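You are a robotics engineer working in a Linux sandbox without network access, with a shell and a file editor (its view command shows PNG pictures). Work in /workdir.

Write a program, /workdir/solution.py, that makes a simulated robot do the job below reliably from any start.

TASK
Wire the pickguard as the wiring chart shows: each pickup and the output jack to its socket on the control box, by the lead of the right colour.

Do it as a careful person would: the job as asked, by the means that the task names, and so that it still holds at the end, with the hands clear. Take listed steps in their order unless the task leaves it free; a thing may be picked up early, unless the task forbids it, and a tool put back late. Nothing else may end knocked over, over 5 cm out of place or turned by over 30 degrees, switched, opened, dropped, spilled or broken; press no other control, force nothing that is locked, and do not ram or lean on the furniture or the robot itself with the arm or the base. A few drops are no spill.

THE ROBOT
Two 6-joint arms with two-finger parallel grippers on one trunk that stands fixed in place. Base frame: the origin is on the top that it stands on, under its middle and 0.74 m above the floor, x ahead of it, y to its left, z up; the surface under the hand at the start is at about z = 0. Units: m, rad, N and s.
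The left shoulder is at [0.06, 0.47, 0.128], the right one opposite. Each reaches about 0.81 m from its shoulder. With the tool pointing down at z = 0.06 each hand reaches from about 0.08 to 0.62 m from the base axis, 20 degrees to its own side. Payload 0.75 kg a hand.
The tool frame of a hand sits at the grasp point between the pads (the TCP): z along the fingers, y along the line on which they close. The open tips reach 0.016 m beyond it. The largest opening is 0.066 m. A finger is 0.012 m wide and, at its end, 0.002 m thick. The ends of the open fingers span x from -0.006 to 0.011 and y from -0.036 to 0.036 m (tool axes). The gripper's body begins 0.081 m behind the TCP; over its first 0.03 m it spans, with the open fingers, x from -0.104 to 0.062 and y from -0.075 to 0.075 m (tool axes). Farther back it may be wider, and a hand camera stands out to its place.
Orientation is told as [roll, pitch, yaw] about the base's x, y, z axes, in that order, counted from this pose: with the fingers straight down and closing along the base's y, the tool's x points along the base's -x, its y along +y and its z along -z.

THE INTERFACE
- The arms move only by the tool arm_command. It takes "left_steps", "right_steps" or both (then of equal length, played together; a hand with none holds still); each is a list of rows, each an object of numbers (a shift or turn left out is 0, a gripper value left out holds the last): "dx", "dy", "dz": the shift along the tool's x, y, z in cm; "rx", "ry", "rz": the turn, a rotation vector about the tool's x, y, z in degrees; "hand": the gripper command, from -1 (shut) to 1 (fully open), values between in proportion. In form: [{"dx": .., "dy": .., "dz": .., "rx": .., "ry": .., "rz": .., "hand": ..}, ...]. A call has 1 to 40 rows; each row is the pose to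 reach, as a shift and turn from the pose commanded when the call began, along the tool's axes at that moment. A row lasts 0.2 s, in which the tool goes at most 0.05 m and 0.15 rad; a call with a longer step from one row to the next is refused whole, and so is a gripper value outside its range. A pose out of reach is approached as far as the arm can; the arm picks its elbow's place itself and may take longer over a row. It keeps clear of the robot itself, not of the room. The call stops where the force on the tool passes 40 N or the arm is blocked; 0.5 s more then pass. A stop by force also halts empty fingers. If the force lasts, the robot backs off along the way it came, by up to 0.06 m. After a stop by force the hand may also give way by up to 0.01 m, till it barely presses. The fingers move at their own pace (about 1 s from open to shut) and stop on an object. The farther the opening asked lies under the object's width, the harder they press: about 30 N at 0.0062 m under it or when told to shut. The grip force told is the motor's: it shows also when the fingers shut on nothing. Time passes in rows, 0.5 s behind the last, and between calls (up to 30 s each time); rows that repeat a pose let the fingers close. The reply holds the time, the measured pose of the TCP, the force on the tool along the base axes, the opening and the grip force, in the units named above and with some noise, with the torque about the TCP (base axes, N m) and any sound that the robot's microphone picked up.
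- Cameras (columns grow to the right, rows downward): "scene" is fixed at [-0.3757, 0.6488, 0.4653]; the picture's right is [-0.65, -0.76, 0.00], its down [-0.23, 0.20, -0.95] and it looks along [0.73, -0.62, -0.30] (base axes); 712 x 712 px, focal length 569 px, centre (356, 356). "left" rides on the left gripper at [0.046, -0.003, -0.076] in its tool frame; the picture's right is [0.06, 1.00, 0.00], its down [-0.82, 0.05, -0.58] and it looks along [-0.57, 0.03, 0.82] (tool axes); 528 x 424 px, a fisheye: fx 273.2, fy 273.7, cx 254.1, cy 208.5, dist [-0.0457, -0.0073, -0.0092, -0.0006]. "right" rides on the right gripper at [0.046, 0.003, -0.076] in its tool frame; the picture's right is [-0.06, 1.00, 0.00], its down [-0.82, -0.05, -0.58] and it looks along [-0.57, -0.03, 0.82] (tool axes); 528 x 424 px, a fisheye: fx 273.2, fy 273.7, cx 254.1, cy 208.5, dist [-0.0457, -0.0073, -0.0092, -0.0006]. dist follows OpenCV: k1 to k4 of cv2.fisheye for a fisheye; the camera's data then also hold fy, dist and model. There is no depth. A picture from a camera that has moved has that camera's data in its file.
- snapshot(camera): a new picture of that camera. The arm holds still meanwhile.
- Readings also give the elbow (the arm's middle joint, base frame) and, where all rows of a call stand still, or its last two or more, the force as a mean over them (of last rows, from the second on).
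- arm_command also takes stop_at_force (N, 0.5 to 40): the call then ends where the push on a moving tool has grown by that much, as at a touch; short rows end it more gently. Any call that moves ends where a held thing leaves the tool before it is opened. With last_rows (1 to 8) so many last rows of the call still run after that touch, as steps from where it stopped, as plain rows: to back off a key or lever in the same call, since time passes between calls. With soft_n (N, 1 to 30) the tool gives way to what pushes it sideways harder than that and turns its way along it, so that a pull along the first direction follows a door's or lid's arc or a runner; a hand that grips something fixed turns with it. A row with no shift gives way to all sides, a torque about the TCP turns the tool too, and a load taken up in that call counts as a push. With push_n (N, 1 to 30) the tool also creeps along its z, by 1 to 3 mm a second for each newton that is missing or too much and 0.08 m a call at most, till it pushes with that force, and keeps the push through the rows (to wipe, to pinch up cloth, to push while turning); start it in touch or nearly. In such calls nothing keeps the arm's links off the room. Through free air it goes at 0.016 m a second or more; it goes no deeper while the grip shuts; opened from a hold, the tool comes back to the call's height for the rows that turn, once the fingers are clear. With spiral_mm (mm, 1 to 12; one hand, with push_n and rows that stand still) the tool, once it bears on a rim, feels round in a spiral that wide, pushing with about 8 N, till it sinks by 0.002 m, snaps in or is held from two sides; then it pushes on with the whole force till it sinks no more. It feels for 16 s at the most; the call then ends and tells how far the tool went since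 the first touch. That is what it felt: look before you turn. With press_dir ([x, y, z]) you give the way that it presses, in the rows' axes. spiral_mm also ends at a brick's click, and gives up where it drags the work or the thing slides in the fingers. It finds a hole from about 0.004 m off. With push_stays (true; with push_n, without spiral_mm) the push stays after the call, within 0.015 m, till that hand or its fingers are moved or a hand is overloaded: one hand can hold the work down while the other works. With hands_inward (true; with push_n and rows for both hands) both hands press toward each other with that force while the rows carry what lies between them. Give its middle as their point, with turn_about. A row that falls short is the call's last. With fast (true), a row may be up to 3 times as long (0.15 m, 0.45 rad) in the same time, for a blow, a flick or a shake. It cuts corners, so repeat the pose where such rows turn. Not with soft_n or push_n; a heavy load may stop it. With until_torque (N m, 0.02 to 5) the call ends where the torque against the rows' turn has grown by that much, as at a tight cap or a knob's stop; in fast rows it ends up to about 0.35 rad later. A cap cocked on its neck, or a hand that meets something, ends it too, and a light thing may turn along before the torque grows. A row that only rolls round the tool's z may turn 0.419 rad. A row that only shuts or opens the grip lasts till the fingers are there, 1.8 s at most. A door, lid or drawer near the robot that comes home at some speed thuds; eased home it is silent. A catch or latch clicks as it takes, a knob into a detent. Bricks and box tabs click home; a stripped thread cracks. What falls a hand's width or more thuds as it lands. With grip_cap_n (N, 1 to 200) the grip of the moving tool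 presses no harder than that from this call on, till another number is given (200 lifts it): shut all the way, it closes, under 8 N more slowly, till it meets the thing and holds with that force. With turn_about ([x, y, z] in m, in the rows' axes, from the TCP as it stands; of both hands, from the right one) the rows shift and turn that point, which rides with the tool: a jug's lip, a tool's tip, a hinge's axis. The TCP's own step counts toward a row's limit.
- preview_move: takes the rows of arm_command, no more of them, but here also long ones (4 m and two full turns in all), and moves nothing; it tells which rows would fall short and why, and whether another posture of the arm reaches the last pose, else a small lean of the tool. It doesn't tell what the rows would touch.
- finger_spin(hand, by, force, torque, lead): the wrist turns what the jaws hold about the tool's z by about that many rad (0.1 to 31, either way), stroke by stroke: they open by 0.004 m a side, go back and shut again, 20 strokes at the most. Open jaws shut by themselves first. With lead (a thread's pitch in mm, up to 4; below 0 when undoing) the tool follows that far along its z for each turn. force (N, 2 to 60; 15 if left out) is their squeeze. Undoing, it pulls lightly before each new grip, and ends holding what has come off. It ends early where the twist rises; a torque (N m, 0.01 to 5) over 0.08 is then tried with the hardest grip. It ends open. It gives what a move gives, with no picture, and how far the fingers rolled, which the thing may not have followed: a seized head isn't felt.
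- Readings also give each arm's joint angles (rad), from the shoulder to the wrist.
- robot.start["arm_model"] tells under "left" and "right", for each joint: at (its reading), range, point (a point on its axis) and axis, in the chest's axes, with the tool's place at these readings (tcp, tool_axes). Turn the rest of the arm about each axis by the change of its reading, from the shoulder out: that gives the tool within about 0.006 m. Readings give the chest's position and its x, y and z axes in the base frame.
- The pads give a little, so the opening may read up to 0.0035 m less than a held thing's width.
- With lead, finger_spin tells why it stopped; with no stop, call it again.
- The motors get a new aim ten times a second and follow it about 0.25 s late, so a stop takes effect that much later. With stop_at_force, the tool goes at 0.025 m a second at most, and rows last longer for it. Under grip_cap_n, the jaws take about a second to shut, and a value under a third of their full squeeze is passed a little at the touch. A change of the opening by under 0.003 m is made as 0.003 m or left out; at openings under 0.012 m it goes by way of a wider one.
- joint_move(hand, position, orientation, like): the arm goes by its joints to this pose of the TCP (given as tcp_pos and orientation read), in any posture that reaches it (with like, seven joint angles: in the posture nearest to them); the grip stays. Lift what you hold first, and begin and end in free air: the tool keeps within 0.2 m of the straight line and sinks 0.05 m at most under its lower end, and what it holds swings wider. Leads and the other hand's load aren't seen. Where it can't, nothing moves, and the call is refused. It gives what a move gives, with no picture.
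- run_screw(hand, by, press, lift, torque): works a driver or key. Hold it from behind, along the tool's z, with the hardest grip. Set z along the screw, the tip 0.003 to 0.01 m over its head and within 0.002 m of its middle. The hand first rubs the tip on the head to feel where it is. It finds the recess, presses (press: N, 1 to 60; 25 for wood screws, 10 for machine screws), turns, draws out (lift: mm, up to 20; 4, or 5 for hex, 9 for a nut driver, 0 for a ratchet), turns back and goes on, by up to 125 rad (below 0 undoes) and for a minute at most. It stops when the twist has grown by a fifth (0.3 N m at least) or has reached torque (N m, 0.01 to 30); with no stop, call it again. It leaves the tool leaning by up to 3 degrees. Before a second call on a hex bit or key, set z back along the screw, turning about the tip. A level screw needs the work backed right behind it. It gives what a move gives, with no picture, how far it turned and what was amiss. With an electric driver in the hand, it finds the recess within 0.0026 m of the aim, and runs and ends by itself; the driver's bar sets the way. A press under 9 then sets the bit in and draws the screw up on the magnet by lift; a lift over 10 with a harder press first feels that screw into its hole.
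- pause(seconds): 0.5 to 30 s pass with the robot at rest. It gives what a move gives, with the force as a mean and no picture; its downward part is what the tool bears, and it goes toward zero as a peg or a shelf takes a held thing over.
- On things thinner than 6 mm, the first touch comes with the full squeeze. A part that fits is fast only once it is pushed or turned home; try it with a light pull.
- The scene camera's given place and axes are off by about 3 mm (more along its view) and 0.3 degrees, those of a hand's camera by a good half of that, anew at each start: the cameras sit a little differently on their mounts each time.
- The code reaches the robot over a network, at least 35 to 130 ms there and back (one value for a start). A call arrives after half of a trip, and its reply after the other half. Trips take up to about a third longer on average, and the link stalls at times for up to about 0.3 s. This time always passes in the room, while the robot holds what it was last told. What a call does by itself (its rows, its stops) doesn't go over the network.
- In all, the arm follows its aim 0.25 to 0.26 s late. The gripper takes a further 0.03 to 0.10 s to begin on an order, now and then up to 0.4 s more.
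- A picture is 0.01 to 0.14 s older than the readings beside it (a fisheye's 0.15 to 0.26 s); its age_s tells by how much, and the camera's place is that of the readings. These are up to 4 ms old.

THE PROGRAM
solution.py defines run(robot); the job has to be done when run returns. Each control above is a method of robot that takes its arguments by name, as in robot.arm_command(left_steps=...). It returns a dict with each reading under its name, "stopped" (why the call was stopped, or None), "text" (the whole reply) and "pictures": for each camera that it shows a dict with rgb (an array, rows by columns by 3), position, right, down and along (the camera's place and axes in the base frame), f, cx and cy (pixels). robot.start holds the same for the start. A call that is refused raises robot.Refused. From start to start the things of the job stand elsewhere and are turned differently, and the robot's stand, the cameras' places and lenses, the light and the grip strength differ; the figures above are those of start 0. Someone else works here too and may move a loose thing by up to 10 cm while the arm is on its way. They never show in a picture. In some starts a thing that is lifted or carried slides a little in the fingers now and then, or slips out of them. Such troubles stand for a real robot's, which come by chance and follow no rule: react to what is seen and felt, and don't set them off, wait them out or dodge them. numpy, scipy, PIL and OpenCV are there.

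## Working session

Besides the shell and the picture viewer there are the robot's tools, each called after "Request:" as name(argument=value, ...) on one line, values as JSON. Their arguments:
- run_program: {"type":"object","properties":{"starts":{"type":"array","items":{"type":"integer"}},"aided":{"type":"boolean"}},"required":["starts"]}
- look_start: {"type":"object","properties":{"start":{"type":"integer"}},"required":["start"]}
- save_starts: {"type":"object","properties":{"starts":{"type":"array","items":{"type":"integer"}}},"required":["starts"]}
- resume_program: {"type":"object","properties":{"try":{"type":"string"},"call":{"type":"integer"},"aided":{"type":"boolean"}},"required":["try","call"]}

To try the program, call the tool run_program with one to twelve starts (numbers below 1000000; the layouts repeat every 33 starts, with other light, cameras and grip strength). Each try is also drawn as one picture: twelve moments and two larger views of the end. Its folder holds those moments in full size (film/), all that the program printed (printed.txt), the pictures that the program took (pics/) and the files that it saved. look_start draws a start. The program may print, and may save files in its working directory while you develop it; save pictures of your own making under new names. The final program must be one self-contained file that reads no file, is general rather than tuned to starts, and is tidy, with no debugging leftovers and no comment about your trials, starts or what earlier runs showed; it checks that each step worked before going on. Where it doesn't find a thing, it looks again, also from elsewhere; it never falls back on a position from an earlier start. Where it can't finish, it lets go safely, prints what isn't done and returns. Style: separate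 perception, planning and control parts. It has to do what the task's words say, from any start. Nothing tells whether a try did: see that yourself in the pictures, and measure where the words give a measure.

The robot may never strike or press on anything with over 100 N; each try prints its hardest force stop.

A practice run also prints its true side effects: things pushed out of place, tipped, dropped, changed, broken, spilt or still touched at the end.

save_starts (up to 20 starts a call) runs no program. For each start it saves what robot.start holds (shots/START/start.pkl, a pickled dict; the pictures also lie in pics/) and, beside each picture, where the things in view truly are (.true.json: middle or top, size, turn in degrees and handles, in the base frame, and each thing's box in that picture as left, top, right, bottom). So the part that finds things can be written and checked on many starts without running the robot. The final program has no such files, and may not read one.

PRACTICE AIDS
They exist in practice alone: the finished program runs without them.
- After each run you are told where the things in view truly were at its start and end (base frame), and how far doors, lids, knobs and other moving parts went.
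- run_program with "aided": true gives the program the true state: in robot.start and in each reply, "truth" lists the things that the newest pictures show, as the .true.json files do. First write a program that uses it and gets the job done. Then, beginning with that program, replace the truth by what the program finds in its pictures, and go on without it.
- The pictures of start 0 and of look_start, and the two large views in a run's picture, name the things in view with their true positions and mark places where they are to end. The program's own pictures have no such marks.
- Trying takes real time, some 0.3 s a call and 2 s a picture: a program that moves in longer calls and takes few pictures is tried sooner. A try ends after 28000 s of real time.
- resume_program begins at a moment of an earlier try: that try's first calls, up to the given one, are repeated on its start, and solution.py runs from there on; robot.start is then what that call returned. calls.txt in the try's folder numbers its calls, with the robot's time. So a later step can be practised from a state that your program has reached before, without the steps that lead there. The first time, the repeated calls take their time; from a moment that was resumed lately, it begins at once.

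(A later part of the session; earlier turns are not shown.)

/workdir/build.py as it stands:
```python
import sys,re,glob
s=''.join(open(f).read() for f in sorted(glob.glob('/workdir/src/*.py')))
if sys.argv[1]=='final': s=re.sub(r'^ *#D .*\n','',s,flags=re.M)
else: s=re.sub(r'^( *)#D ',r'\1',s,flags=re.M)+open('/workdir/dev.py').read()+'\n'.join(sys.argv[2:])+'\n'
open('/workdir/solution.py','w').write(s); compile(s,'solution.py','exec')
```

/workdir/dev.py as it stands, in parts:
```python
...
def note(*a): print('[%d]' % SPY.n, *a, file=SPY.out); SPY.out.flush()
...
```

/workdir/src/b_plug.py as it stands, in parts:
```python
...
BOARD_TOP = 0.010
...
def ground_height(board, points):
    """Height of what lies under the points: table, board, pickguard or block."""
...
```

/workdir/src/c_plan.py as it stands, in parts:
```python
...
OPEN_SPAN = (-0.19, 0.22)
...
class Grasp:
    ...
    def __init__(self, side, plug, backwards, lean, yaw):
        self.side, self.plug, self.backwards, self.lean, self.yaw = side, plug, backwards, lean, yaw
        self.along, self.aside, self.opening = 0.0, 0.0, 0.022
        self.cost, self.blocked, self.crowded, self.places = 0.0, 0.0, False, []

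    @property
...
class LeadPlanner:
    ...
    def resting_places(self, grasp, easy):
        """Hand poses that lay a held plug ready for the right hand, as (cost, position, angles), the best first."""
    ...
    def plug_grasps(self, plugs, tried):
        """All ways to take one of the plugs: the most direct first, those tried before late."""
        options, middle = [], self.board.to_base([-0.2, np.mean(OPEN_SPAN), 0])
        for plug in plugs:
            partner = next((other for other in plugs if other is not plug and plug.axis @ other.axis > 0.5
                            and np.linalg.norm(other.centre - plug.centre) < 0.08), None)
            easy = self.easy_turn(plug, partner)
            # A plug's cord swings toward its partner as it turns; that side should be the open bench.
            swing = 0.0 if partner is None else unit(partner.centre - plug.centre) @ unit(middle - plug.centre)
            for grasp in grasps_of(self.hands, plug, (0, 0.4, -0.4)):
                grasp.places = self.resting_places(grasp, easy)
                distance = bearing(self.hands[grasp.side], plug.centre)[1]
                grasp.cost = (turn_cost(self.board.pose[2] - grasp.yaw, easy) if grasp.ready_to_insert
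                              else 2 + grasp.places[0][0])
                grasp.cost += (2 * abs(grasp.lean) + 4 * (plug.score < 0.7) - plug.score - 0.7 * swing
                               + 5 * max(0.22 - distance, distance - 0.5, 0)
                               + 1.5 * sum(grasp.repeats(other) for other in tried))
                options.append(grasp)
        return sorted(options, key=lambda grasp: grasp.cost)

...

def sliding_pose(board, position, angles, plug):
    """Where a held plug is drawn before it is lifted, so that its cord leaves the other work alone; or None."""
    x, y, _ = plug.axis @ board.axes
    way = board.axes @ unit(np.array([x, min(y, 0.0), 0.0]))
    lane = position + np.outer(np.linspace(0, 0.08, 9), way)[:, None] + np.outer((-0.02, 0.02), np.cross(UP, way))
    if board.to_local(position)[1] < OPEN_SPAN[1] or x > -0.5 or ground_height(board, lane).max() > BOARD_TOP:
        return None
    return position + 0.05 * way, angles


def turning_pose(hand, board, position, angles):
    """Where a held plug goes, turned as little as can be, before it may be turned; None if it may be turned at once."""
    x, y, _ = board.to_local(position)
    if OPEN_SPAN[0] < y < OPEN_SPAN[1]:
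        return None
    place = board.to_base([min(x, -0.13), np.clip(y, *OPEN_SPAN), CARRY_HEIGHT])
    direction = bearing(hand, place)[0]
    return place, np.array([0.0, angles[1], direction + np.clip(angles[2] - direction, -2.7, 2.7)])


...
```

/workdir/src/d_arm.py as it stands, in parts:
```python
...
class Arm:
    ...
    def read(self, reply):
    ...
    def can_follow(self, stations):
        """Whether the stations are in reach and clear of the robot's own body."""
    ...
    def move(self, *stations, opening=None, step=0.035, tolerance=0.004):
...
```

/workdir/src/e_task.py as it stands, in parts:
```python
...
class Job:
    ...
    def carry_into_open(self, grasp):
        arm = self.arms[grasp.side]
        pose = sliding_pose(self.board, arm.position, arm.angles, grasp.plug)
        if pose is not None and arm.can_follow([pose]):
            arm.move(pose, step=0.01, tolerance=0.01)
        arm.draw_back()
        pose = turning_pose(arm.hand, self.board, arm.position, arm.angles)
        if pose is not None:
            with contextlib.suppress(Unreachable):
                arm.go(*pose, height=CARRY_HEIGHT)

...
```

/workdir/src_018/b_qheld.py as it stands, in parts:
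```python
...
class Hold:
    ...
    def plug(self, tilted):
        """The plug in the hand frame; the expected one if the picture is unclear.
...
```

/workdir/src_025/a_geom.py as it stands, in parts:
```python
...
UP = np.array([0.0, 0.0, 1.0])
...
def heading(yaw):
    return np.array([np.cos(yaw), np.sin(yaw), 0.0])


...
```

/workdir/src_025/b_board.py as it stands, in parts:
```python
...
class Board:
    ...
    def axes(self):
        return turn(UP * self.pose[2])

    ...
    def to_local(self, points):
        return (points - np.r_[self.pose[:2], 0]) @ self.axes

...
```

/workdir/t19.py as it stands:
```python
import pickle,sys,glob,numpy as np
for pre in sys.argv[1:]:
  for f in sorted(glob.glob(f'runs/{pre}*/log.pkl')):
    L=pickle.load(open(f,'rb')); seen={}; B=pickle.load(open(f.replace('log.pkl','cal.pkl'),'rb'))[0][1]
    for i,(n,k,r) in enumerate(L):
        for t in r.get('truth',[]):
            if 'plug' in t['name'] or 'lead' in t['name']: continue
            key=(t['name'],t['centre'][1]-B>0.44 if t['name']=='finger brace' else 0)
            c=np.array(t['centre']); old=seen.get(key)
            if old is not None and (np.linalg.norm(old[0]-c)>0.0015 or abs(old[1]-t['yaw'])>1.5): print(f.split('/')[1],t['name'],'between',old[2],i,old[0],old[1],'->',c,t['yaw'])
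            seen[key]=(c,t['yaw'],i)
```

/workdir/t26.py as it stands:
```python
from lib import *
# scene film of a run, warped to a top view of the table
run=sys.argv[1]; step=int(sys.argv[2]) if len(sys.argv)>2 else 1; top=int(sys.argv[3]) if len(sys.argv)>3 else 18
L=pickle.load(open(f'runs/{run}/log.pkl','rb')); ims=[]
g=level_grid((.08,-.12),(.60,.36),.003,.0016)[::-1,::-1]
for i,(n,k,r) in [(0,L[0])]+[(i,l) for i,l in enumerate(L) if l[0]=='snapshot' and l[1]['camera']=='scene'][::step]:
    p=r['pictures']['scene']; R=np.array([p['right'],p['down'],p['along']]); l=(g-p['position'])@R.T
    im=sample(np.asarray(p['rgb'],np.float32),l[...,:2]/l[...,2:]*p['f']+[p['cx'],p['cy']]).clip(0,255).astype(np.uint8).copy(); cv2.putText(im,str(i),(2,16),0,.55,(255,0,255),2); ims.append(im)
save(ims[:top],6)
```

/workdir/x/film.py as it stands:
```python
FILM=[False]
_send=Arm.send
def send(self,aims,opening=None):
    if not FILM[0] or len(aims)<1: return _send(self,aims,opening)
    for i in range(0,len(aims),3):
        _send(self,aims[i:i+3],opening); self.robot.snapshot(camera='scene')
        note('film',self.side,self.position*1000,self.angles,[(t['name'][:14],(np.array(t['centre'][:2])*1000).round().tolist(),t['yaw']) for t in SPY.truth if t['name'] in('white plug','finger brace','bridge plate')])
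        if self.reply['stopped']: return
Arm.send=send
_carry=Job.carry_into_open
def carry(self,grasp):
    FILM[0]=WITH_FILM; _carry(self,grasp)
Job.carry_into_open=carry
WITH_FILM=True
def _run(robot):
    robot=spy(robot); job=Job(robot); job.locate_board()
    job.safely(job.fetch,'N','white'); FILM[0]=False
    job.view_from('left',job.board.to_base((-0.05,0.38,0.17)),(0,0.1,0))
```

View /workdir/v/m.png

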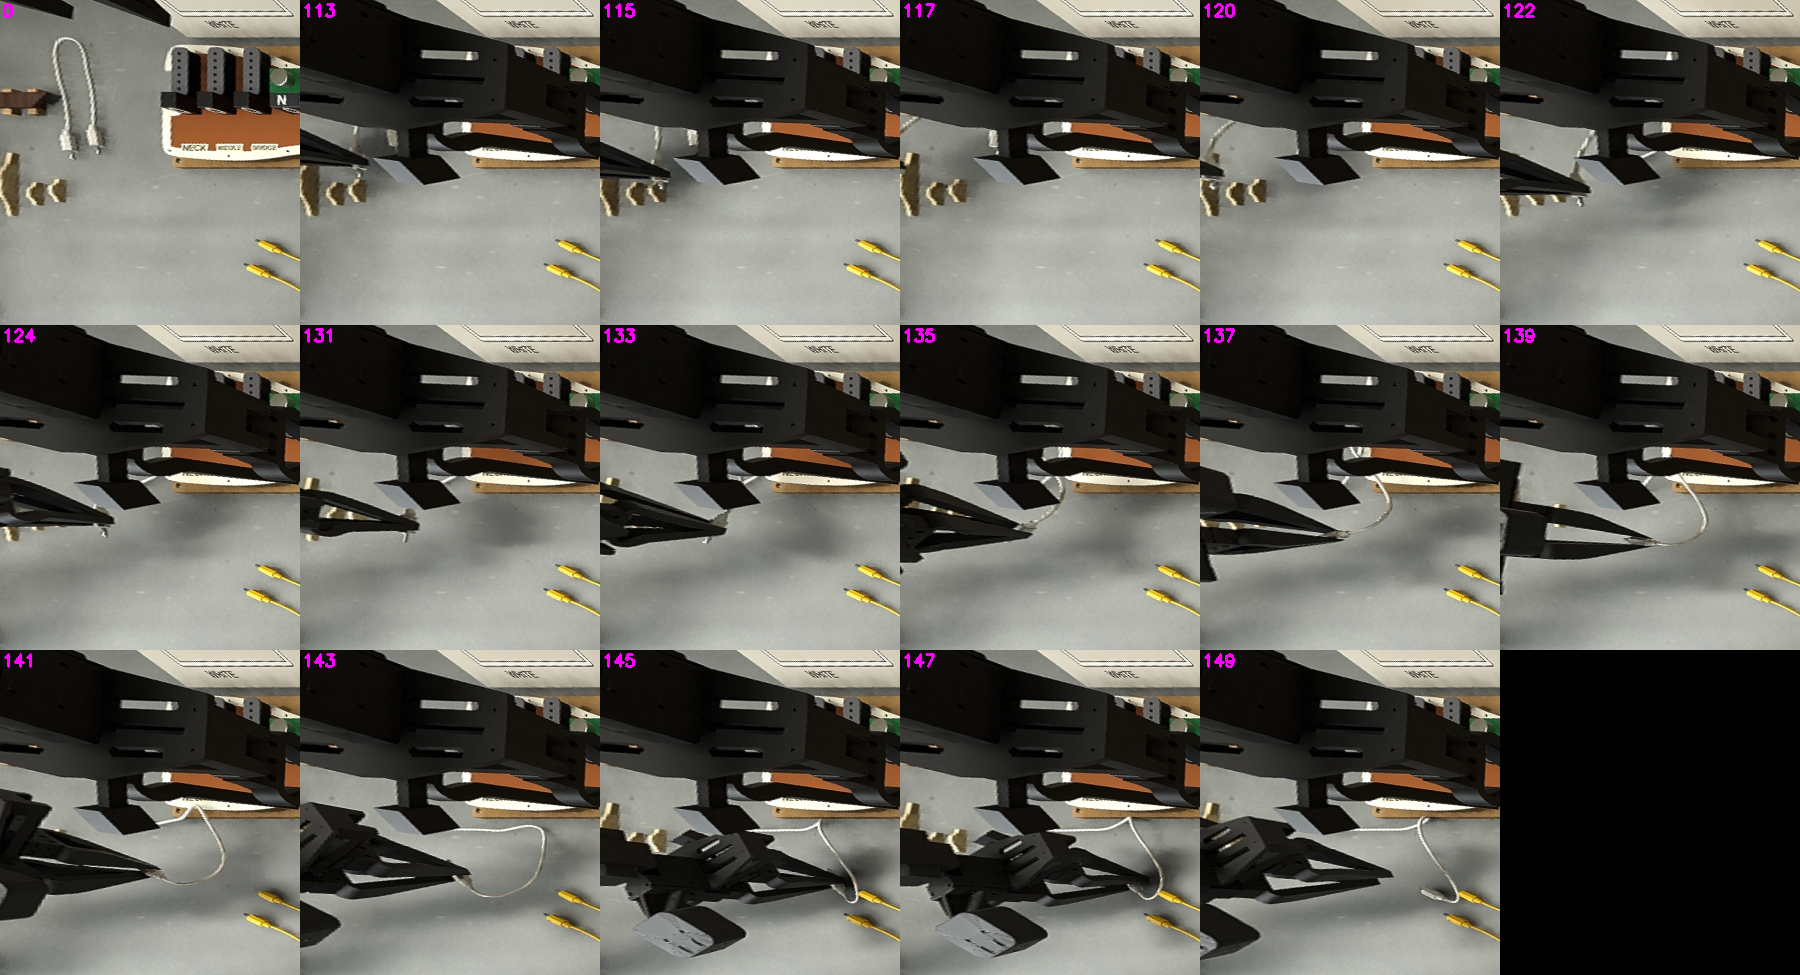

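```bash
cd /workdir && grep film runs/028_start24/trace.txt | sed -E "s/\('white plug'[^)]*\),? ?//g; s/\('finger brace'[^)]*\),? ?//g" | head -8; grep film runs/028_start31/trace.txt | sed -E "s/\('bridge plate'[^)]*\),? ?//g; s/\('finger brace', \[290[^)]*\),? ?//g; s/white plug/w/g; s/finger brace/b/" | cut -c1-170;  python3 t26.py 028_start31
```

```text
[113] film left [346.96 229.4   27.57] [0.   0.   0.19] [('bridge plate', [435.0, 310.0], 0.0)]
[115] film left [327.53 225.56  27.9 ] [0.   0.   0.19] [('bridge plate', [435.0, 310.0], 0.0)]
[117] film left [326.64 225.48  69.7 ] [0.   0.   0.19] [('bridge plate', [432.0, 311.0], -5.0)]
[120] film left [312.   171.85  81.76] [ 0.01 -0.    0.19] [('bridge plate', [431.0, 311.0], -8.0)]
[122] film left [288.56  84.44  79.38] [ 0.01 -0.    0.2 ] [('bridge plate', [431.0, 311.0], -8.0)]
[124] film left [280.79  55.37  77.11] [ 0.02 -0.    0.19] [('bridge plate', [431.0, 311.0], -8.0)]
[131] film left [273.88  44.26  78.14] [ 0.02 -0.   -0.18] [('bridge plate', [431.0, 311.0], -8.0)]
[133] film left [268.31  32.22  78.8 ] [ 0.02  0.   -0.57] [('bridge plate', [431.0, 311.0], -8.0)]
[119] film left [161.47 167.71  28.06] [ 0.   -0.    0.32] [('w', [200.0, 135.0], 107.0), ('w', [159.0, 166.0], 108.0), ('b', [295.0, 255.0], -2.0), ]
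[121] film left [141.59 160.18  27.87] [-0.01 -0.    0.32] [('w', [200.0, 135.0], 107.0), ('w', [139.0, 158.0], 108.0), ('b', [295.0, 255.0], -2.0), ]
[123] film left [141.57 159.53  72.44] [-0.01 -0.    0.32] [('w', [200.0, 134.0], 107.0), ('w', [139.0, 158.0], 108.0), ('b', [294.0, 257.0], -9.0), ]
[126] film left [139.24  57.36  76.64] [ 0.01 -0.    0.32] [('w', [196.0, 129.0], 34.0), ('w', [137.0, 55.0], 108.0), ('b', [294.0, 257.0], -9.0), ]
[131] film left [149.74  44.53  77.57] [ 0.01 -0.01 -0.06] [('w', [196.0, 130.0], 33.0), ('w', [147.0, 44.0], 86.0), ('b', [294.0, 257.0], -9.0), ]
[133] film left [160.5   32.39  78.54] [ 0.01 -0.   -0.45] [('w', [196.0, 130.0], 33.0), ('w', [158.0, 32.0], 64.0), ('b', [294.0, 257.0], -9.0), ]
[135] film left [171.41  20.49  78.04] [ 0.01  0.   -0.83] [('w', [196.0, 130.0], 33.0), ('w', [170.0, 21.0], 42.0), ('b', [294.0, 257.0], -9.0), ]
[137] film left [183.05   8.37  78.02] [ 0.    0.   -1.21] [('w', [195.0, 129.0], 33.0), ('w', [182.0, 10.0], 20.0), ('b', [294.0, 257.0], -9.0), ]
[139] film left [193.53  -3.7   78.3 ] [-0.    0.   -1.59] [('w', [193.0, 128.0], -144.0), ('w', [193.0, -2.0], -1.0), ('b', [294.0, 257.0], -9.0), ]
[141] film left [204.89 -14.73  78.01] [-0.01  0.   -1.98] [('w', [190.0, 125.0], -144.0), ('w', [206.0, -14.0], -23.0), ('b', [294.0, 257.0], -9.0), ]
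[143] film left [215.79 -26.69  78.51] [-0.01  0.   -2.36] [('w', [189.0, 125.0], -143.0), ('w', [218.0, -26.0], -45.0), ('b', [294.0, 257.0], -9.0), ]
[145] film left [222.19 -33.07  46.96] [-0.01 -0.   -2.62] [('w', [186.0, 122.0], -142.0), ('w', [224.0, -33.0], -60.0), ('b', [294.0, 257.0], -9.0), ]
[147] film left [222.26 -33.46  17.42] [-0.01 -0.   -2.62] [('w', [186.0, 122.0], -142.0), ('w', [224.0, -33.0], -60.0), ('b', [294.0, 257.0], -9.0), ]
[149] film left [222.86 -33.38  16.4 ] [-0.01 -0.   -2.62] [('w', [186.0, 122.0], -141.0), ('w', [222.0, -30.0], -58.0), ('b', [294.0, 257.0], -9.0), ]
[151] film left [223.24 -33.92  62.09] [-0.01  0.   -2.62] [('w', [186.0, 122.0], -141.0), ('w', [222.0, -30.0], -58.0), ('b', [294.0, 257.0], -9.0), ]
```

View /workdir/v/m.png

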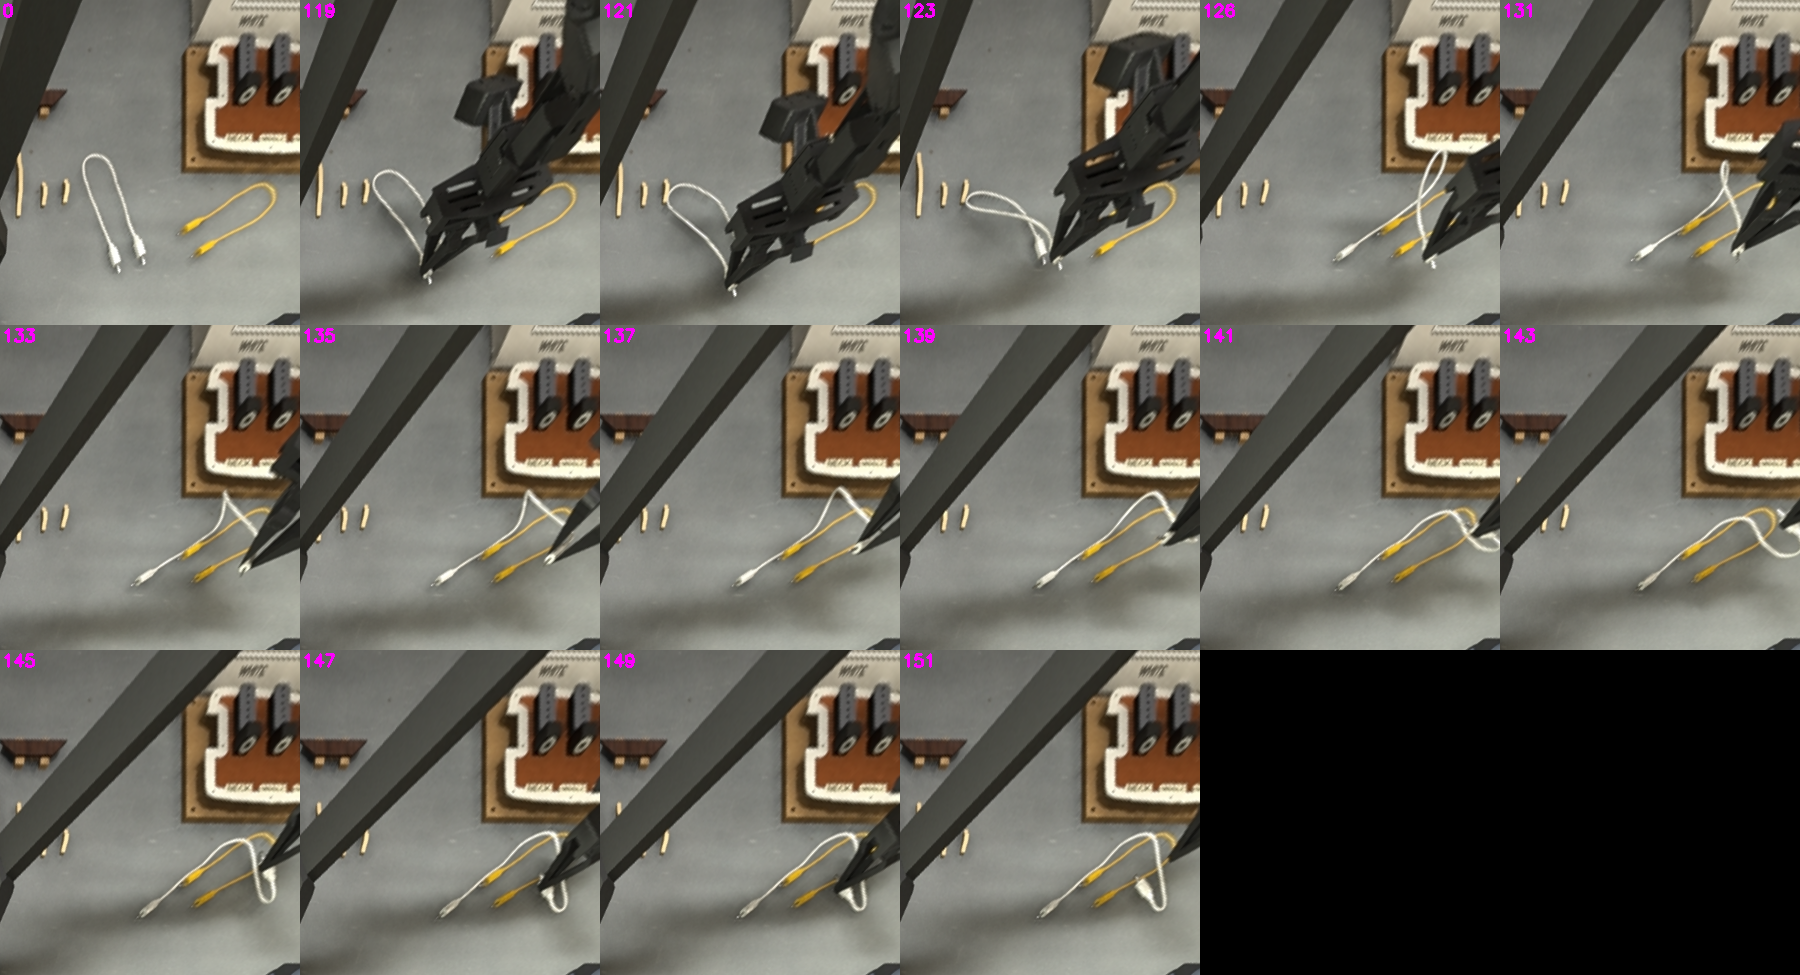

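```bash
cd /workdir && python3 - <<'E'
def sub(f,a,b):
    s=open(f).read(); assert s.count(a)==1,(f,a,s.count(a)); open(f,'w').write(s.replace(a,b))
P='src/b_plug.py'; C='src/c_plan.py'; T='src/e_task.py'; A='src/d_arm.py'
s=open(C).read(); a=s.index('def sliding_pose('); b=s.index('def turning_pose(')
s=s[:a]+'''def sliding_poses(board, position, angles, grasp):
    """Where a held plug goes first, so that its loop of cord swings away from the other work.

    The loop is stiff: it swings toward a plug that is pulled or lifted, and away from one that is pushed.
    """
    forward, inward = heading(grasp.plug.yaw), heading(grasp.plug.yaw + np.pi / 2)
    inward *= -np.sign(inward @ board.axes[:, 1])
    lane = position + np.outer(np.linspace(0, 0.06, 7), inward)[:, None] + np.outer((-0.03, 0, 0.03), forward)
    if (grasp.partner is None or board.to_local(position)[1] < OPEN_SPAN[1]
            or ground_height(board, lane).max() > BOARD_TOP):
        return []
    position = position + forward * (-0.018 if (grasp.partner.centre - position) @ inward > 0 else 0.025)
    return [(position + 0.015 * inward, angles), (position + 0.06 * inward + 0.03 * UP, angles)]


'''+s[b:]
open(C,'w').write(s)
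sub(C,"self.cost, self.blocked, self.crowded, self.places = 0.0, 0.0, False, []","self.cost, self.blocked, self.crowded, self.places = 0.0, 0.0, False, []\n        self.partner = None     # the lead's other plug, where it lies beside this one")
sub(C,"grasp.places = self.resting_places(grasp, easy)","grasp.partner, grasp.places = partner, self.resting_places(grasp, easy)")
sub(T,'''        pose = sliding_pose(self.board, arm.position, arm.angles, grasp.plug)
        if pose is not None and arm.can_follow([pose]):
            arm.move(pose, step=0.01, tolerance=0.01)
''','''        poses = sliding_poses(self.board, arm.position, arm.angles, grasp)
        if poses and arm.can_follow(poses):
            arm.move(*poses, step=0.01, tolerance=0.01)
        #D note('slid', len(poses), arm.position * 1000)
''')
E
python3 build.py dev "$(cat x/film.py)" "WITH_FILM=False"
```

```text
(no output)
```

Request:
run_program(starts=[24,31,14,11,19,1,10,17], aided=true)

```text
start 24: the program ran to its end; ended at 130 s after 127 calls; force stops 0; side effects: none; picture: runs/029_start24/film.png
truly, at the start (base frame, m): white lead middle [0.469, 0.235, 0.002]; white plug middle [0.374, 0.194, 0.005], turned 101.0 degrees; white plug middle [0.366, 0.235, 0.005], turned 101.0 degrees; yellow lead middle [0.148, -0.152, 0.002]; yellow plug middle [0.168, -0.061, 0.005], turned -26.0 degrees; yellow plug middle [0.206, -0.079, 0.005], turned -26.0 degrees; blue lead middle [0.261, -0.256, 0.002]; blue plug middle [0.219, -0.187, 0.005], turned 17.0 degrees; blue plug middle [0.259, -0.175, 0.005], turned 17.0 degrees; red lead middle [0.274, -0.386, 0.002]; red plug middle [0.208, -0.424, 0.005], turned 103.0 degrees; red plug middle [0.198, -0.383, 0.005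], turned 103.0 degrees; long tone bar middle [0.315, 0.37, 0.007], turned 0.0 degrees; bridge plate middle [0.435, 0.31, 0.01], turned 0.0 degrees; plate rest middle [0.435, 0.31, 0.004], turned -90.0 degrees; short tone bar middle [0.305, 0.33, 0.006], turned 0.0 degrees
truly, at the end (base frame, m): white lead middle [0.284, 0.005, 0.007]; white plug middle [0.337, 0.155, 0.005], turned 164.0 degrees; white plug middle [0.215, -0.022, 0.005], turned -39.0 degrees; yellow lead middle [0.148, -0.152, 0.002]; yellow plug middle [0.168, -0.061, 0.005], turned -26.0 degrees; yellow plug middle [0.206, -0.079, 0.005], turned -26.0 degrees; blue lead middle [0.261, -0.256, 0.002]; blue plug middle [0.219, -0.187, 0.005], turned 17.0 degrees; blue plug middle [0.259, -0.175, 0.005], turned 17.0 degrees; red lead middle [0.274, -0.386, 0.002]; red plug middle [0.208, -0.424, 0.005], turned 103.0 degrees; red plug middle [0.198, -0.383, 0.005], turned 103.0 degrees; finger brace middle [0.295, 0.255, 0.005], turned -2.0 degrees; finger brace middle [0.29, 0.29, 0.005], turned 0.0 degrees; bridge plate middle [0.435, 0.31, 0.01], turned 0.0 degrees; short tone bar middle [0.305, 0.33, 0.006], turned 0.0 degrees

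start 31: the program ran to its end; ended at 127 s after 134 calls; force stops 0; side effects: none; picture: runs/029_start31/film.png
truly, at the start (base frame, m): white lead middle [0.289, 0.187, 0.002]; white plug middle [0.2, 0.135, 0.005], turned 108.0 degrees; white plug middle [0.187, 0.175, 0.005], turned 108.0 degrees; yellow lead middle [0.269, -0.032, 0.002]; yellow plug middle [0.203, 0.033, 0.005], turned 32.0 degrees; yellow plug middle [0.238, 0.056, 0.005], turned 32.0 degrees; blue lead middle [0.233, -0.323, 0.002]; blue plug middle [0.227, -0.242, 0.005], turned -11.0 degrees; blue plug middle [0.269, -0.25, 0.005], turned -11.0 degrees; red lead middle [0.254, -0.359, 0.004]; red plug middle [0.179, -0.371, 0.005], turned 82.0 degrees; red plug middle [0.185, -0.328, 0.005], turned 82.0 degrees; long tone bar middle [0.315, 0.37, 0.007], turned 0.0 degrees; bridge plate middle [0.435, 0.31, 0.01], turned 0.0 degrees; plate rest middle [0.435, 0.31, 0.004], turned -90.0 degrees; short tone bar middle [0.305, 0.33, 0.006], turned 0.0 degrees
truly, at the end (base frame, m): white lead middle [0.251, -0.007, 0.007]; white plug middle [0.198, 0.116, 0.005], turned -139.0 degrees; white plug middle [0.197, -0.02, 0.005], turned -23.0 degrees; yellow lead middle [0.269, -0.032, 0.002]; yellow plug middle [0.203, 0.033, 0.005], turned 32.0 degrees; yellow plug middle [0.238, 0.056, 0.005], turned 32.0 degrees; blue lead middle [0.233, -0.323, 0.002]; blue plug middle [0.227, -0.242, 0.005], turned -11.0 degrees; blue plug middle [0.269, -0.25, 0.005], turned -11.0 degrees; red lead middle [0.254, -0.359, 0.004]; red plug middle [0.179, -0.371, 0.005], turned 82.0 degrees; red plug middle [0.185, -0.328, 0.005], turned 82.0 degrees; finger brace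 middle [0.295, 0.255, 0.005], turned -2.0 degrees; finger brace middle [0.29, 0.29, 0.005], turned 0.0 degrees; bridge plate middle [0.435, 0.31, 0.01], turned 0.0 degrees; short tone bar middle [0.305, 0.33, 0.006], turned 0.0 degrees

start 14: the program ran to its end; ended at 132 s after 134 calls; force stops 0; side effects: none; picture: runs/029_start14/film.png
truly, at the start (base frame, m): white lead middle [0.418, 0.228, 0.002]; white plug middle [0.351, 0.15, 0.005], turned 127.0 degrees; white plug middle [0.325, 0.183, 0.005], turned 127.0 degrees; yellow lead middle [0.211, -0.143, 0.002]; yellow plug middle [0.155, -0.068, 0.005], turned 23.0 degrees; yellow plug middle [0.194, -0.052, 0.005], turned 23.0 degrees; blue lead middle [0.273, -0.321, 0.002]; blue plug middle [0.253, -0.243, 0.005], turned -1.0 degrees; blue plug middle [0.295, -0.243, 0.005], turned -1.0 degrees; red lead middle [0.294, -0.477, 0.002]; red plug middle [0.22, -0.463, 0.005], turned 63.0 degrees; red plug middle [0.239, -0.425, 0.005], turned 63.0 degrees; long tone bar middle [0.315, 0.37, 0.007], turned 0.0 degrees; bridge plate middle [0.435, 0.31, 0.01], turned 0.0 degrees; plate rest middle [0.435, 0.31, 0.004], turned -90.0 degrees; short tone bar middle [0.305, 0.33, 0.006], turned 0.0 degrees
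truly, at the end (base frame, m): white lead middle [0.292, 0.007, 0.018]; white plug middle [0.318, 0.137, 0.005], turned 178.0 degrees; white plug middle [0.18, 0.013, 0.006], turned 37.0 degrees; yellow lead middle [0.211, -0.143, 0.002]; yellow plug middle [0.155, -0.068, 0.005], turned 23.0 degrees; yellow plug middle [0.194, -0.052, 0.005], turned 23.0 degrees; blue lead middle [0.273, -0.321, 0.002]; blue plug middle [0.253, -0.243, 0.005], turned -1.0 degrees; blue plug middle [0.295, -0.243, 0.005], turned -1.0 degrees; red lead middle [0.294, -0.477, 0.002]; red plug middle [0.22, -0.463, 0.005], turned 63.0 degrees; red plug middle [0.239, -0.425, 0.005], turned 63.0 degrees; finger brace middle [0.295, 0.255, 0.005], turned -2.0 degrees; finger brace middle [0.29, 0.29, 0.005], turned 0.0 degrees; bridge plate middle [0.435, 0.31, 0.01], turned 0.0 degrees; short tone bar middle [0.305, 0.33, 0.006], turned 0.0 degrees

start 11: the program ran to its end; ended at 123 s after 135 calls; force stops 0; side effects: none; picture: runs/029_start11/film.png
truly, at the start (base frame, m): white lead middle [0.402, 0.236, 0.002]; white plug middle [0.325, 0.172, 0.005], turned 124.0 degrees; white plug middle [0.301, 0.207, 0.005], turned 124.0 degrees; yellow lead middle [0.122, -0.119, 0.002]; yellow plug middle [0.163, -0.035, 0.005], turned -39.0 degrees; yellow plug middle [0.195, -0.062, 0.005], turned -39.0 degrees; blue lead middle [0.21, -0.301, 0.002]; blue plug middle [0.23, -0.223, 0.005], turned -29.0 degrees; blue plug middle [0.267, -0.244, 0.005], turned -29.0 degrees; red lead middle [0.357, -0.436, 0.002]; red plug middle [0.287, -0.465, 0.005], turned 96.0 degrees; red plug middle [0.282, -0.423, 0.005], turned 96.0 degrees; long tone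 bar middle [0.315, 0.37, 0.007], turned 0.0 degrees; bridge plate middle [0.435, 0.31, 0.01], turned 0.0 degrees; plate rest middle [0.435, 0.31, 0.004], turned -90.0 degrees; short tone bar middle [0.305, 0.33, 0.006], turned 0.0 degrees
truly, at the end (base frame, m): white lead middle [0.282, 0.017, 0.011]; white plug middle [0.305, 0.152, 0.005], turned 172.0 degrees; white plug middle [0.172, 0.018, 0.006], turned 28.0 degrees; yellow lead middle [0.122, -0.119, 0.002]; yellow plug middle [0.163, -0.035, 0.005], turned -39.0 degrees; yellow plug middle [0.195, -0.062, 0.005], turned -39.0 degrees; blue lead middle [0.21, -0.301, 0.002]; blue plug middle [0.23, -0.223, 0.005], turned -29.0 degrees; blue plug middle [0.267, -0.244, 0.005], turned -29.0 degrees; red lead middle [0.357, -0.436, 0.002]; red plug middle [0.287, -0.465, 0.005], turned 96.0 degrees; red plug middle [0.282, -0.423, 0.005], turned 96.0 degrees; finger brace middle [0.295, 0.255, 0.005], turned -2.0 degrees; finger brace middle [0.29, 0.29, 0.005], turned 0.0 degrees; bridge plate middle [0.435, 0.31, 0.01], turned 0.0 degrees; short tone bar middle [0.305, 0.33, 0.006], turned 0.0 degrees

start 19: the program ran to its end; ended at 171 s after 167 calls; force stops 0; side effects: none; picture: runs/029_start19/film.png
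truly, at the start (base frame, m): white lead middle [0.26, 0.2, 0.002]; white plug middle [0.193, 0.124, 0.005], turned 130.0 degrees; white plug middle [0.166, 0.157, 0.005], turned 130.0 degrees; yellow lead middle [0.188, -0.026, 0.002]; yellow plug middle [0.204, 0.066, 0.005], turned -23.0 degrees; yellow plug middle [0.243, 0.049, 0.005], turned -23.0 degrees; blue lead middle [0.254, -0.344, 0.002]; blue plug middle [0.234, -0.266, 0.005], turned 0.0 degrees; blue plug middle [0.276, -0.267, 0.005], turned 0.0 degrees; red lead middle [0.317, -0.477, 0.002]; red plug middle [0.243, -0.46, 0.005], turned 61.0 degrees; red plug middle [0.263, -0.423, 0.005], turned 61.0 degrees; finger brace middle [0.295, 0.255, 0.005], turned -2.0 degrees; finger brace middle [0.29, 0.29, 0.005], turned 0.0 degrees; wiring chart middle [0.634, -0.16, 0.133], turned -90.0 degrees; short tone bar middle [0.305, 0.33, 0.006], turned 0.0 degrees
truly, at the end (base frame, m): white lead middle [0.277, 0.007, 0.011]; white plug middle [0.193, 0.107, 0.005], turned -122.0 degrees; white plug middle [0.219, -0.029, 0.005], turned 9.0 degrees; yellow lead middle [0.186, -0.025, 0.002]; yellow plug middle [0.204, 0.066, 0.005], turned -23.0 degrees; yellow plug middle [0.242, 0.049, 0.005], turned -25.0 degrees; blue lead middle [0.254, -0.344, 0.002]; blue plug middle [0.234, -0.266, 0.005], turned 0.0 degrees; blue plug middle [0.276, -0.267, 0.005], turned 0.0 degrees; red lead middle [0.317, -0.477, 0.002]; red plug middle [0.243, -0.46, 0.005], turned 61.0 degrees; red plug middle [0.263, -0.423, 0.005], turned 61.0 degrees; finger brace middle [0.295, 0.256, 0.005], turned -1.0 degrees; finger brace middle [0.29, 0.29, 0.005], turned 0.0 degrees; bridge plate middle [0.435, 0.31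, 0.01], turned 0.0 degrees; short tone bar middle [0.305, 0.33, 0.006], turned 0.0 degrees

start 1: the program ran to its end; ended at 123 s after 127 calls; force stops 0; side effects: none; picture: runs/029_start1/film.png
truly, at the start (base frame, m): white lead middle [0.48, 0.235, 0.002]; white plug middle [0.391, 0.183, 0.005], turned 108.0 degrees; white plug middle [0.377, 0.223, 0.005], turned 108.0 degrees; yellow lead middle [0.29, -0.136, 0.002]; yellow plug middle [0.232, -0.063, 0.005], turned 25.0 degrees; yellow plug middle [0.27, -0.045, 0.005], turned 25.0 degrees; blue lead middle [0.295, -0.368, 0.002]; blue plug middle [0.248, -0.303, 0.005], turned 21.0 degrees; blue plug middle [0.288, -0.288, 0.005], turned 21.0 degrees; red lead middle [0.294, -0.449, 0.002]; red plug middle [0.237, -0.499, 0.005], turned 115.0 degrees; red plug middle [0.219, -0.461, 0.005], turned 115.0 degrees; long tone bar middle [0.315, 0.37, 0.007], turned 0.0 degrees; bridge plate middle [0.435, 0.31, 0.01], turned 0.0 degrees; plate rest middle [0.435, 0.31, 0.004], turned -90.0 degrees; short tone bar middle [0.305, 0.33, 0.006], turned 0.0 degrees
truly, at the end (base frame, m): white lead middle [0.289, 0.024, 0.007]; white plug middle [0.352, 0.167, 0.005], turned 161.0 degrees; white plug middle [0.209, 0.011, 0.005], turned -29.0 degrees; yellow lead middle [0.29, -0.136, 0.002]; yellow plug middle [0.232, -0.063, 0.005], turned 25.0 degrees; yellow plug middle [0.27, -0.045, 0.005], turned 25.0 degrees; blue lead middle [0.295, -0.368, 0.002]; blue plug middle [0.248, -0.303, 0.005], turned 21.0 degrees; blue plug middle [0.288, -0.288, 0.005], turned 21.0 degrees; red lead middle [0.294, -0.449, 0.002]; red plug middle [0.237, -0.499, 0.005], turned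 115.0 degrees; red plug middle [0.219, -0.461, 0.005], turned 115.0 degrees; finger brace middle [0.295, 0.255, 0.005], turned -2.0 degrees; finger brace middle [0.29, 0.29, 0.005], turned 0.0 degrees; bridge plate middle [0.435, 0.31, 0.01], turned 0.0 degrees; plate rest middle [0.435, 0.31, 0.004], turned -90.0 degrees

start 10: the program ran to its end; ended at 129 s after 130 calls; force stops 0; side effects: none; picture: runs/029_start10/film.png
truly, at the start (base frame, m): white lead middle [0.467, 0.221, 0.002]; white plug middle [0.373, 0.18, 0.005], turned 101.0 degrees; white plug middle [0.364, 0.221, 0.005], turned 101.0 degrees; yellow lead middle [0.291, -0.056, 0.002]; yellow plug middle [0.228, 0.008, 0.005], turned 38.0 degrees; yellow plug middle [0.261, 0.034, 0.005], turned 38.0 degrees; blue lead middle [0.215, -0.264, 0.002]; blue plug middle [0.199, -0.185, 0.005], turned -3.0 degrees; blue plug middle [0.241, -0.187, 0.005], turned -3.0 degrees; red lead middle [0.321, -0.463, 0.002]; red plug middle [0.246, -0.456, 0.005], turned 68.0 degrees; red plug middle [0.262, -0.417, 0.005], turned 68.0 degrees; long tone bar middle [0.315, 0.37, 0.007], turned 0.0 degrees; bridge plate middle [0.435, 0.31, 0.01], turned 0.0 degrees; plate rest middle [0.435, 0.31, 0.004], turned -90.0 degrees; short tone bar middle [0.305, 0.33, 0.006], turned 0.0 degrees
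truly, at the end (base frame, m): white lead middle [0.301, 0.012, 0.012]; white plug middle [0.34, 0.168, 0.005], turned 169.0 degrees; white plug middle [0.25, -0.03, 0.009], turned -51.0 degrees; yellow lead middle [0.288, -0.053, 0.002]; yellow plug middle [0.223, 0.015, 0.005], turned 40.0 degrees; yellow plug middle [0.261, 0.034, 0.005], turned 38.0 degrees; blue lead middle [0.215, -0.264, 0.002]; blue plug middle [0.199, -0.185, 0.005], turned -3.0 degrees; blue plug middle [0.241, -0.187, 0.005], turned -3.0 degrees; red lead middle [0.321, -0.463, 0.002]; red plug middle [0.246, -0.456, 0.005], turned 68.0 degrees; red plug middle [0.262, -0.417, 0.005], turned 68.0 degrees; finger brace middle [0.295, 0.255, 0.005], turned -2.0 degrees; finger brace middle [0.29, 0.29, 0.005], turned 0.0 degrees; bridge plate middle [0.435, 0.31, 0.01], turned 0.0 degrees; short tone bar middle [0.305, 0.33, 0.006], turned 0.0 degrees

start 17: the program ran to its end; ended at 121 s after 130 calls; force stops 0; side effects: none; picture: runs/029_start17/film.png
truly, at the start (base frame, m): white lead middle [0.387, 0.22, 0.002]; white plug middle [0.311, 0.149, 0.005], turned 121.0 degrees; white plug middle [0.29, 0.186, 0.005], turned 121.0 degrees; yellow lead middle [0.268, -0.081, 0.002]; yellow plug middle [0.248, 0.01, 0.005], turned -1.0 degrees; yellow plug middle [0.29, 0.009, 0.005], turned -1.0 degrees; blue lead middle [0.289, -0.237, 0.002]; blue plug middle [0.243, -0.17, 0.005], turned 20.0 degrees; blue plug middle [0.283, -0.156, 0.005], turned 20.0 degrees; red lead middle [0.434, -0.472, 0.002]; red plug middle [0.366, -0.504, 0.005], turned 99.0 degrees; red plug middle [0.359, -0.462, 0.005], turned 99.0 degrees; long tone bar middle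 [0.315, 0.37, 0.007], turned 0.0 degrees; bridge plate middle [0.435, 0.31, 0.01], turned 0.0 degrees; bracing leaflet middle [0.633, 0.595, 0.133], turned -90.0 degrees; plate rest middle [0.435, 0.31, 0.004], turned -90.0 degrees
truly, at the end (base frame, m): white lead middle [0.282, -0.008, 0.01]; white plug middle [0.293, 0.133, 0.005], turned -176.0 degrees; white plug middle [0.181, -0.023, 0.005], turned 24.0 degrees; yellow lead middle [0.269, -0.081, 0.002]; yellow plug middle [0.248, 0.01, 0.005], turned -1.0 degrees; yellow plug middle [0.29, 0.009, 0.005], turned -1.0 degrees; blue lead middle [0.289, -0.237, 0.002]; blue plug middle [0.243, -0.17, 0.005], turned 20.0 degrees; blue plug middle [0.283, -0.156, 0.005], turned 20.0 degrees; red lead middle [0.434, -0.472, 0.002]; red plug middle [0.366, -0.504, 0.005], turned 99.0 degrees; red plug middle [0.359, -0.462, 0.005], turned 99.0 degrees; finger brace middle [0.295, 0.255, 0.005], turned -2.0 degrees; finger brace middle [0.29, 0.29, 0.005], turned 0.0 degrees; bridge plate middle [0.435, 0.31, 0.01], turned 0.0 degrees; short tone bar middle [0.305, 0.33, 0.006], turned 0.0 degrees
```

```bash
cd /workdir; python3 t19.py 029; grep -H 'slid\|laid\|shut\|\] grasp' runs/029*/trace.txt | cut -c10-130
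```

```text
start1/trace.txt:[94] grasp left True 0 [0.   0.   0.32] 0.0 0.022 0.0 False cost 1.51 blocked 0.00
start1/trace.txt:[109] shut 0.009 (-2.0 0.0 -10.2 y0 p0.0 s0.00)
start1/trace.txt:[112] slid 2 [424.64 175.48  54.8 ]
start1/trace.txt:[120] laid [234.43  -3.61  18.3 ] [ 0.    0.   -2.62] 0.009
start10/trace.txt:[94] grasp left True 0 [0.  0.  0.2] 0.0 0.022 0.0 False cost 1.45 blocked 0.00
start10/trace.txt:[109] shut 0.009 (-0.2 0.0 -12.9 y0 p0.3 s0.00)
start10/trace.txt:[112] slid 2 [397.41 165.9   57.06]
start10/trace.txt:[122] laid [254.32 -35.74  18.68] [ 0.01 -0.   -2.62] 0.009
start11/trace.txt:[94] grasp left True 0 [0.  0.  0.6] 0.0 0.022 0.0 False cost 1.50 blocked 0.00
start11/trace.txt:[109] shut 0.0091 (-0.1 0.0 -10.2 y0 p-0.0 s0.00)
start11/trace.txt:[112] slid 2 [351.02 169.38  53.54]
start11/trace.txt:[128] laid [225.63  -3.18  18.21] [ 0.01  0.01 -2.1 ] 0.0091
start14/trace.txt:[94] grasp left True 0 [0.   0.   0.67] 0.0 0.022 0.0 False cost 1.57 blocked 0.00
start14/trace.txt:[108] shut 0.0092 (0.2 0.0 -10.2 y0 p0.1 s0.00)
start14/trace.txt:[111] slid 2 [373.07 151.9   51.6 ]
start14/trace.txt:[127] laid [222.4   -4.04  18.22] [ 0.    0.01 -2.09] 0.0092
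start17/trace.txt:[94] grasp left True 0 [0.   0.   0.56] 0.0 0.022 0.0 False cost 1.44 blocked 0.00
start17/trace.txt:[107] shut 0.009 (-1.0 0.0 -10.2 y0 p-0.0 s0.00)
start17/trace.txt:[110] slid 2 [333.02 149.96  55.28]
start17/trace.txt:[123] laid [219.95 -33.49  17.45] [ 0.    0.   -2.09] 0.009
start19/trace.txt:[124] grasp left True 0 [0.   0.   0.69] 0.0 0.022 0.0 False cost 1.52 blocked 0.00
start19/trace.txt:[139] shut 0.0092 (-0.4 0.0 -10.2 y0 p-0.1 s0.00)
start19/trace.txt:[142] slid 2 [222.   125.04  53.76]
start19/trace.txt:[160] laid [225.27 -35.5   17.61] [ 0.   -0.   -2.11] 0.0089
start24/trace.txt:[94] grasp left True 0 [0.   0.   0.19] 0.0 0.022 0.0 False cost 1.36 blocked 0.00
start24/trace.txt:[107] shut 0.009 (0.7 0.0 -10.2 y0 p-0.1 s0.00)
start24/trace.txt:[110] slid 2 [407.64 178.75  56.03]
start24/trace.txt:[120] laid [229.56 -33.82  16.58] [-0.    0.02 -2.64] 0.009
start31/trace.txt:[102] grasp left True 0 [0.   0.   0.33] 0.0 0.022 0.0 False cost 1.17 blocked 0.00
start31/trace.txt:[116] shut 0.0091 (0.2 0.0 -10.2 y0 p0.0 s0.00)
start31/trace.txt:[119] slid 2 [224.77 126.36  55.63]
start31/trace.txt:[127] laid [224.77 -32.42  16.68] [-0.01  0.01 -2.62] 0.0091
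```

```bash
cd /workdir && python3 build.py final && python3 lint.py | grep -v 'unused local'; wc solution.py; wc src/*.py; python3 build.py dev; ls runs | tail -5
```

```text
unused globals []
unused attrs set()
 1683  9804 83872 solution.py
   88   309  2872 src/a_geom.py
  202  1266 10161 src/b_board.py
  268  1632 13817 src/b_plug.py
   57   387  3089 src/b_qheld.py
  131   581  5602 src/b_view.py
  292  2195 17175 src/c_plan.py
  223  1266 11390 src/d_arm.py
  451  2416 22241 src/e_task.py
 1712 10052 86347 total
029_start14
029_start17
029_start19
029_start24
029_start31
```

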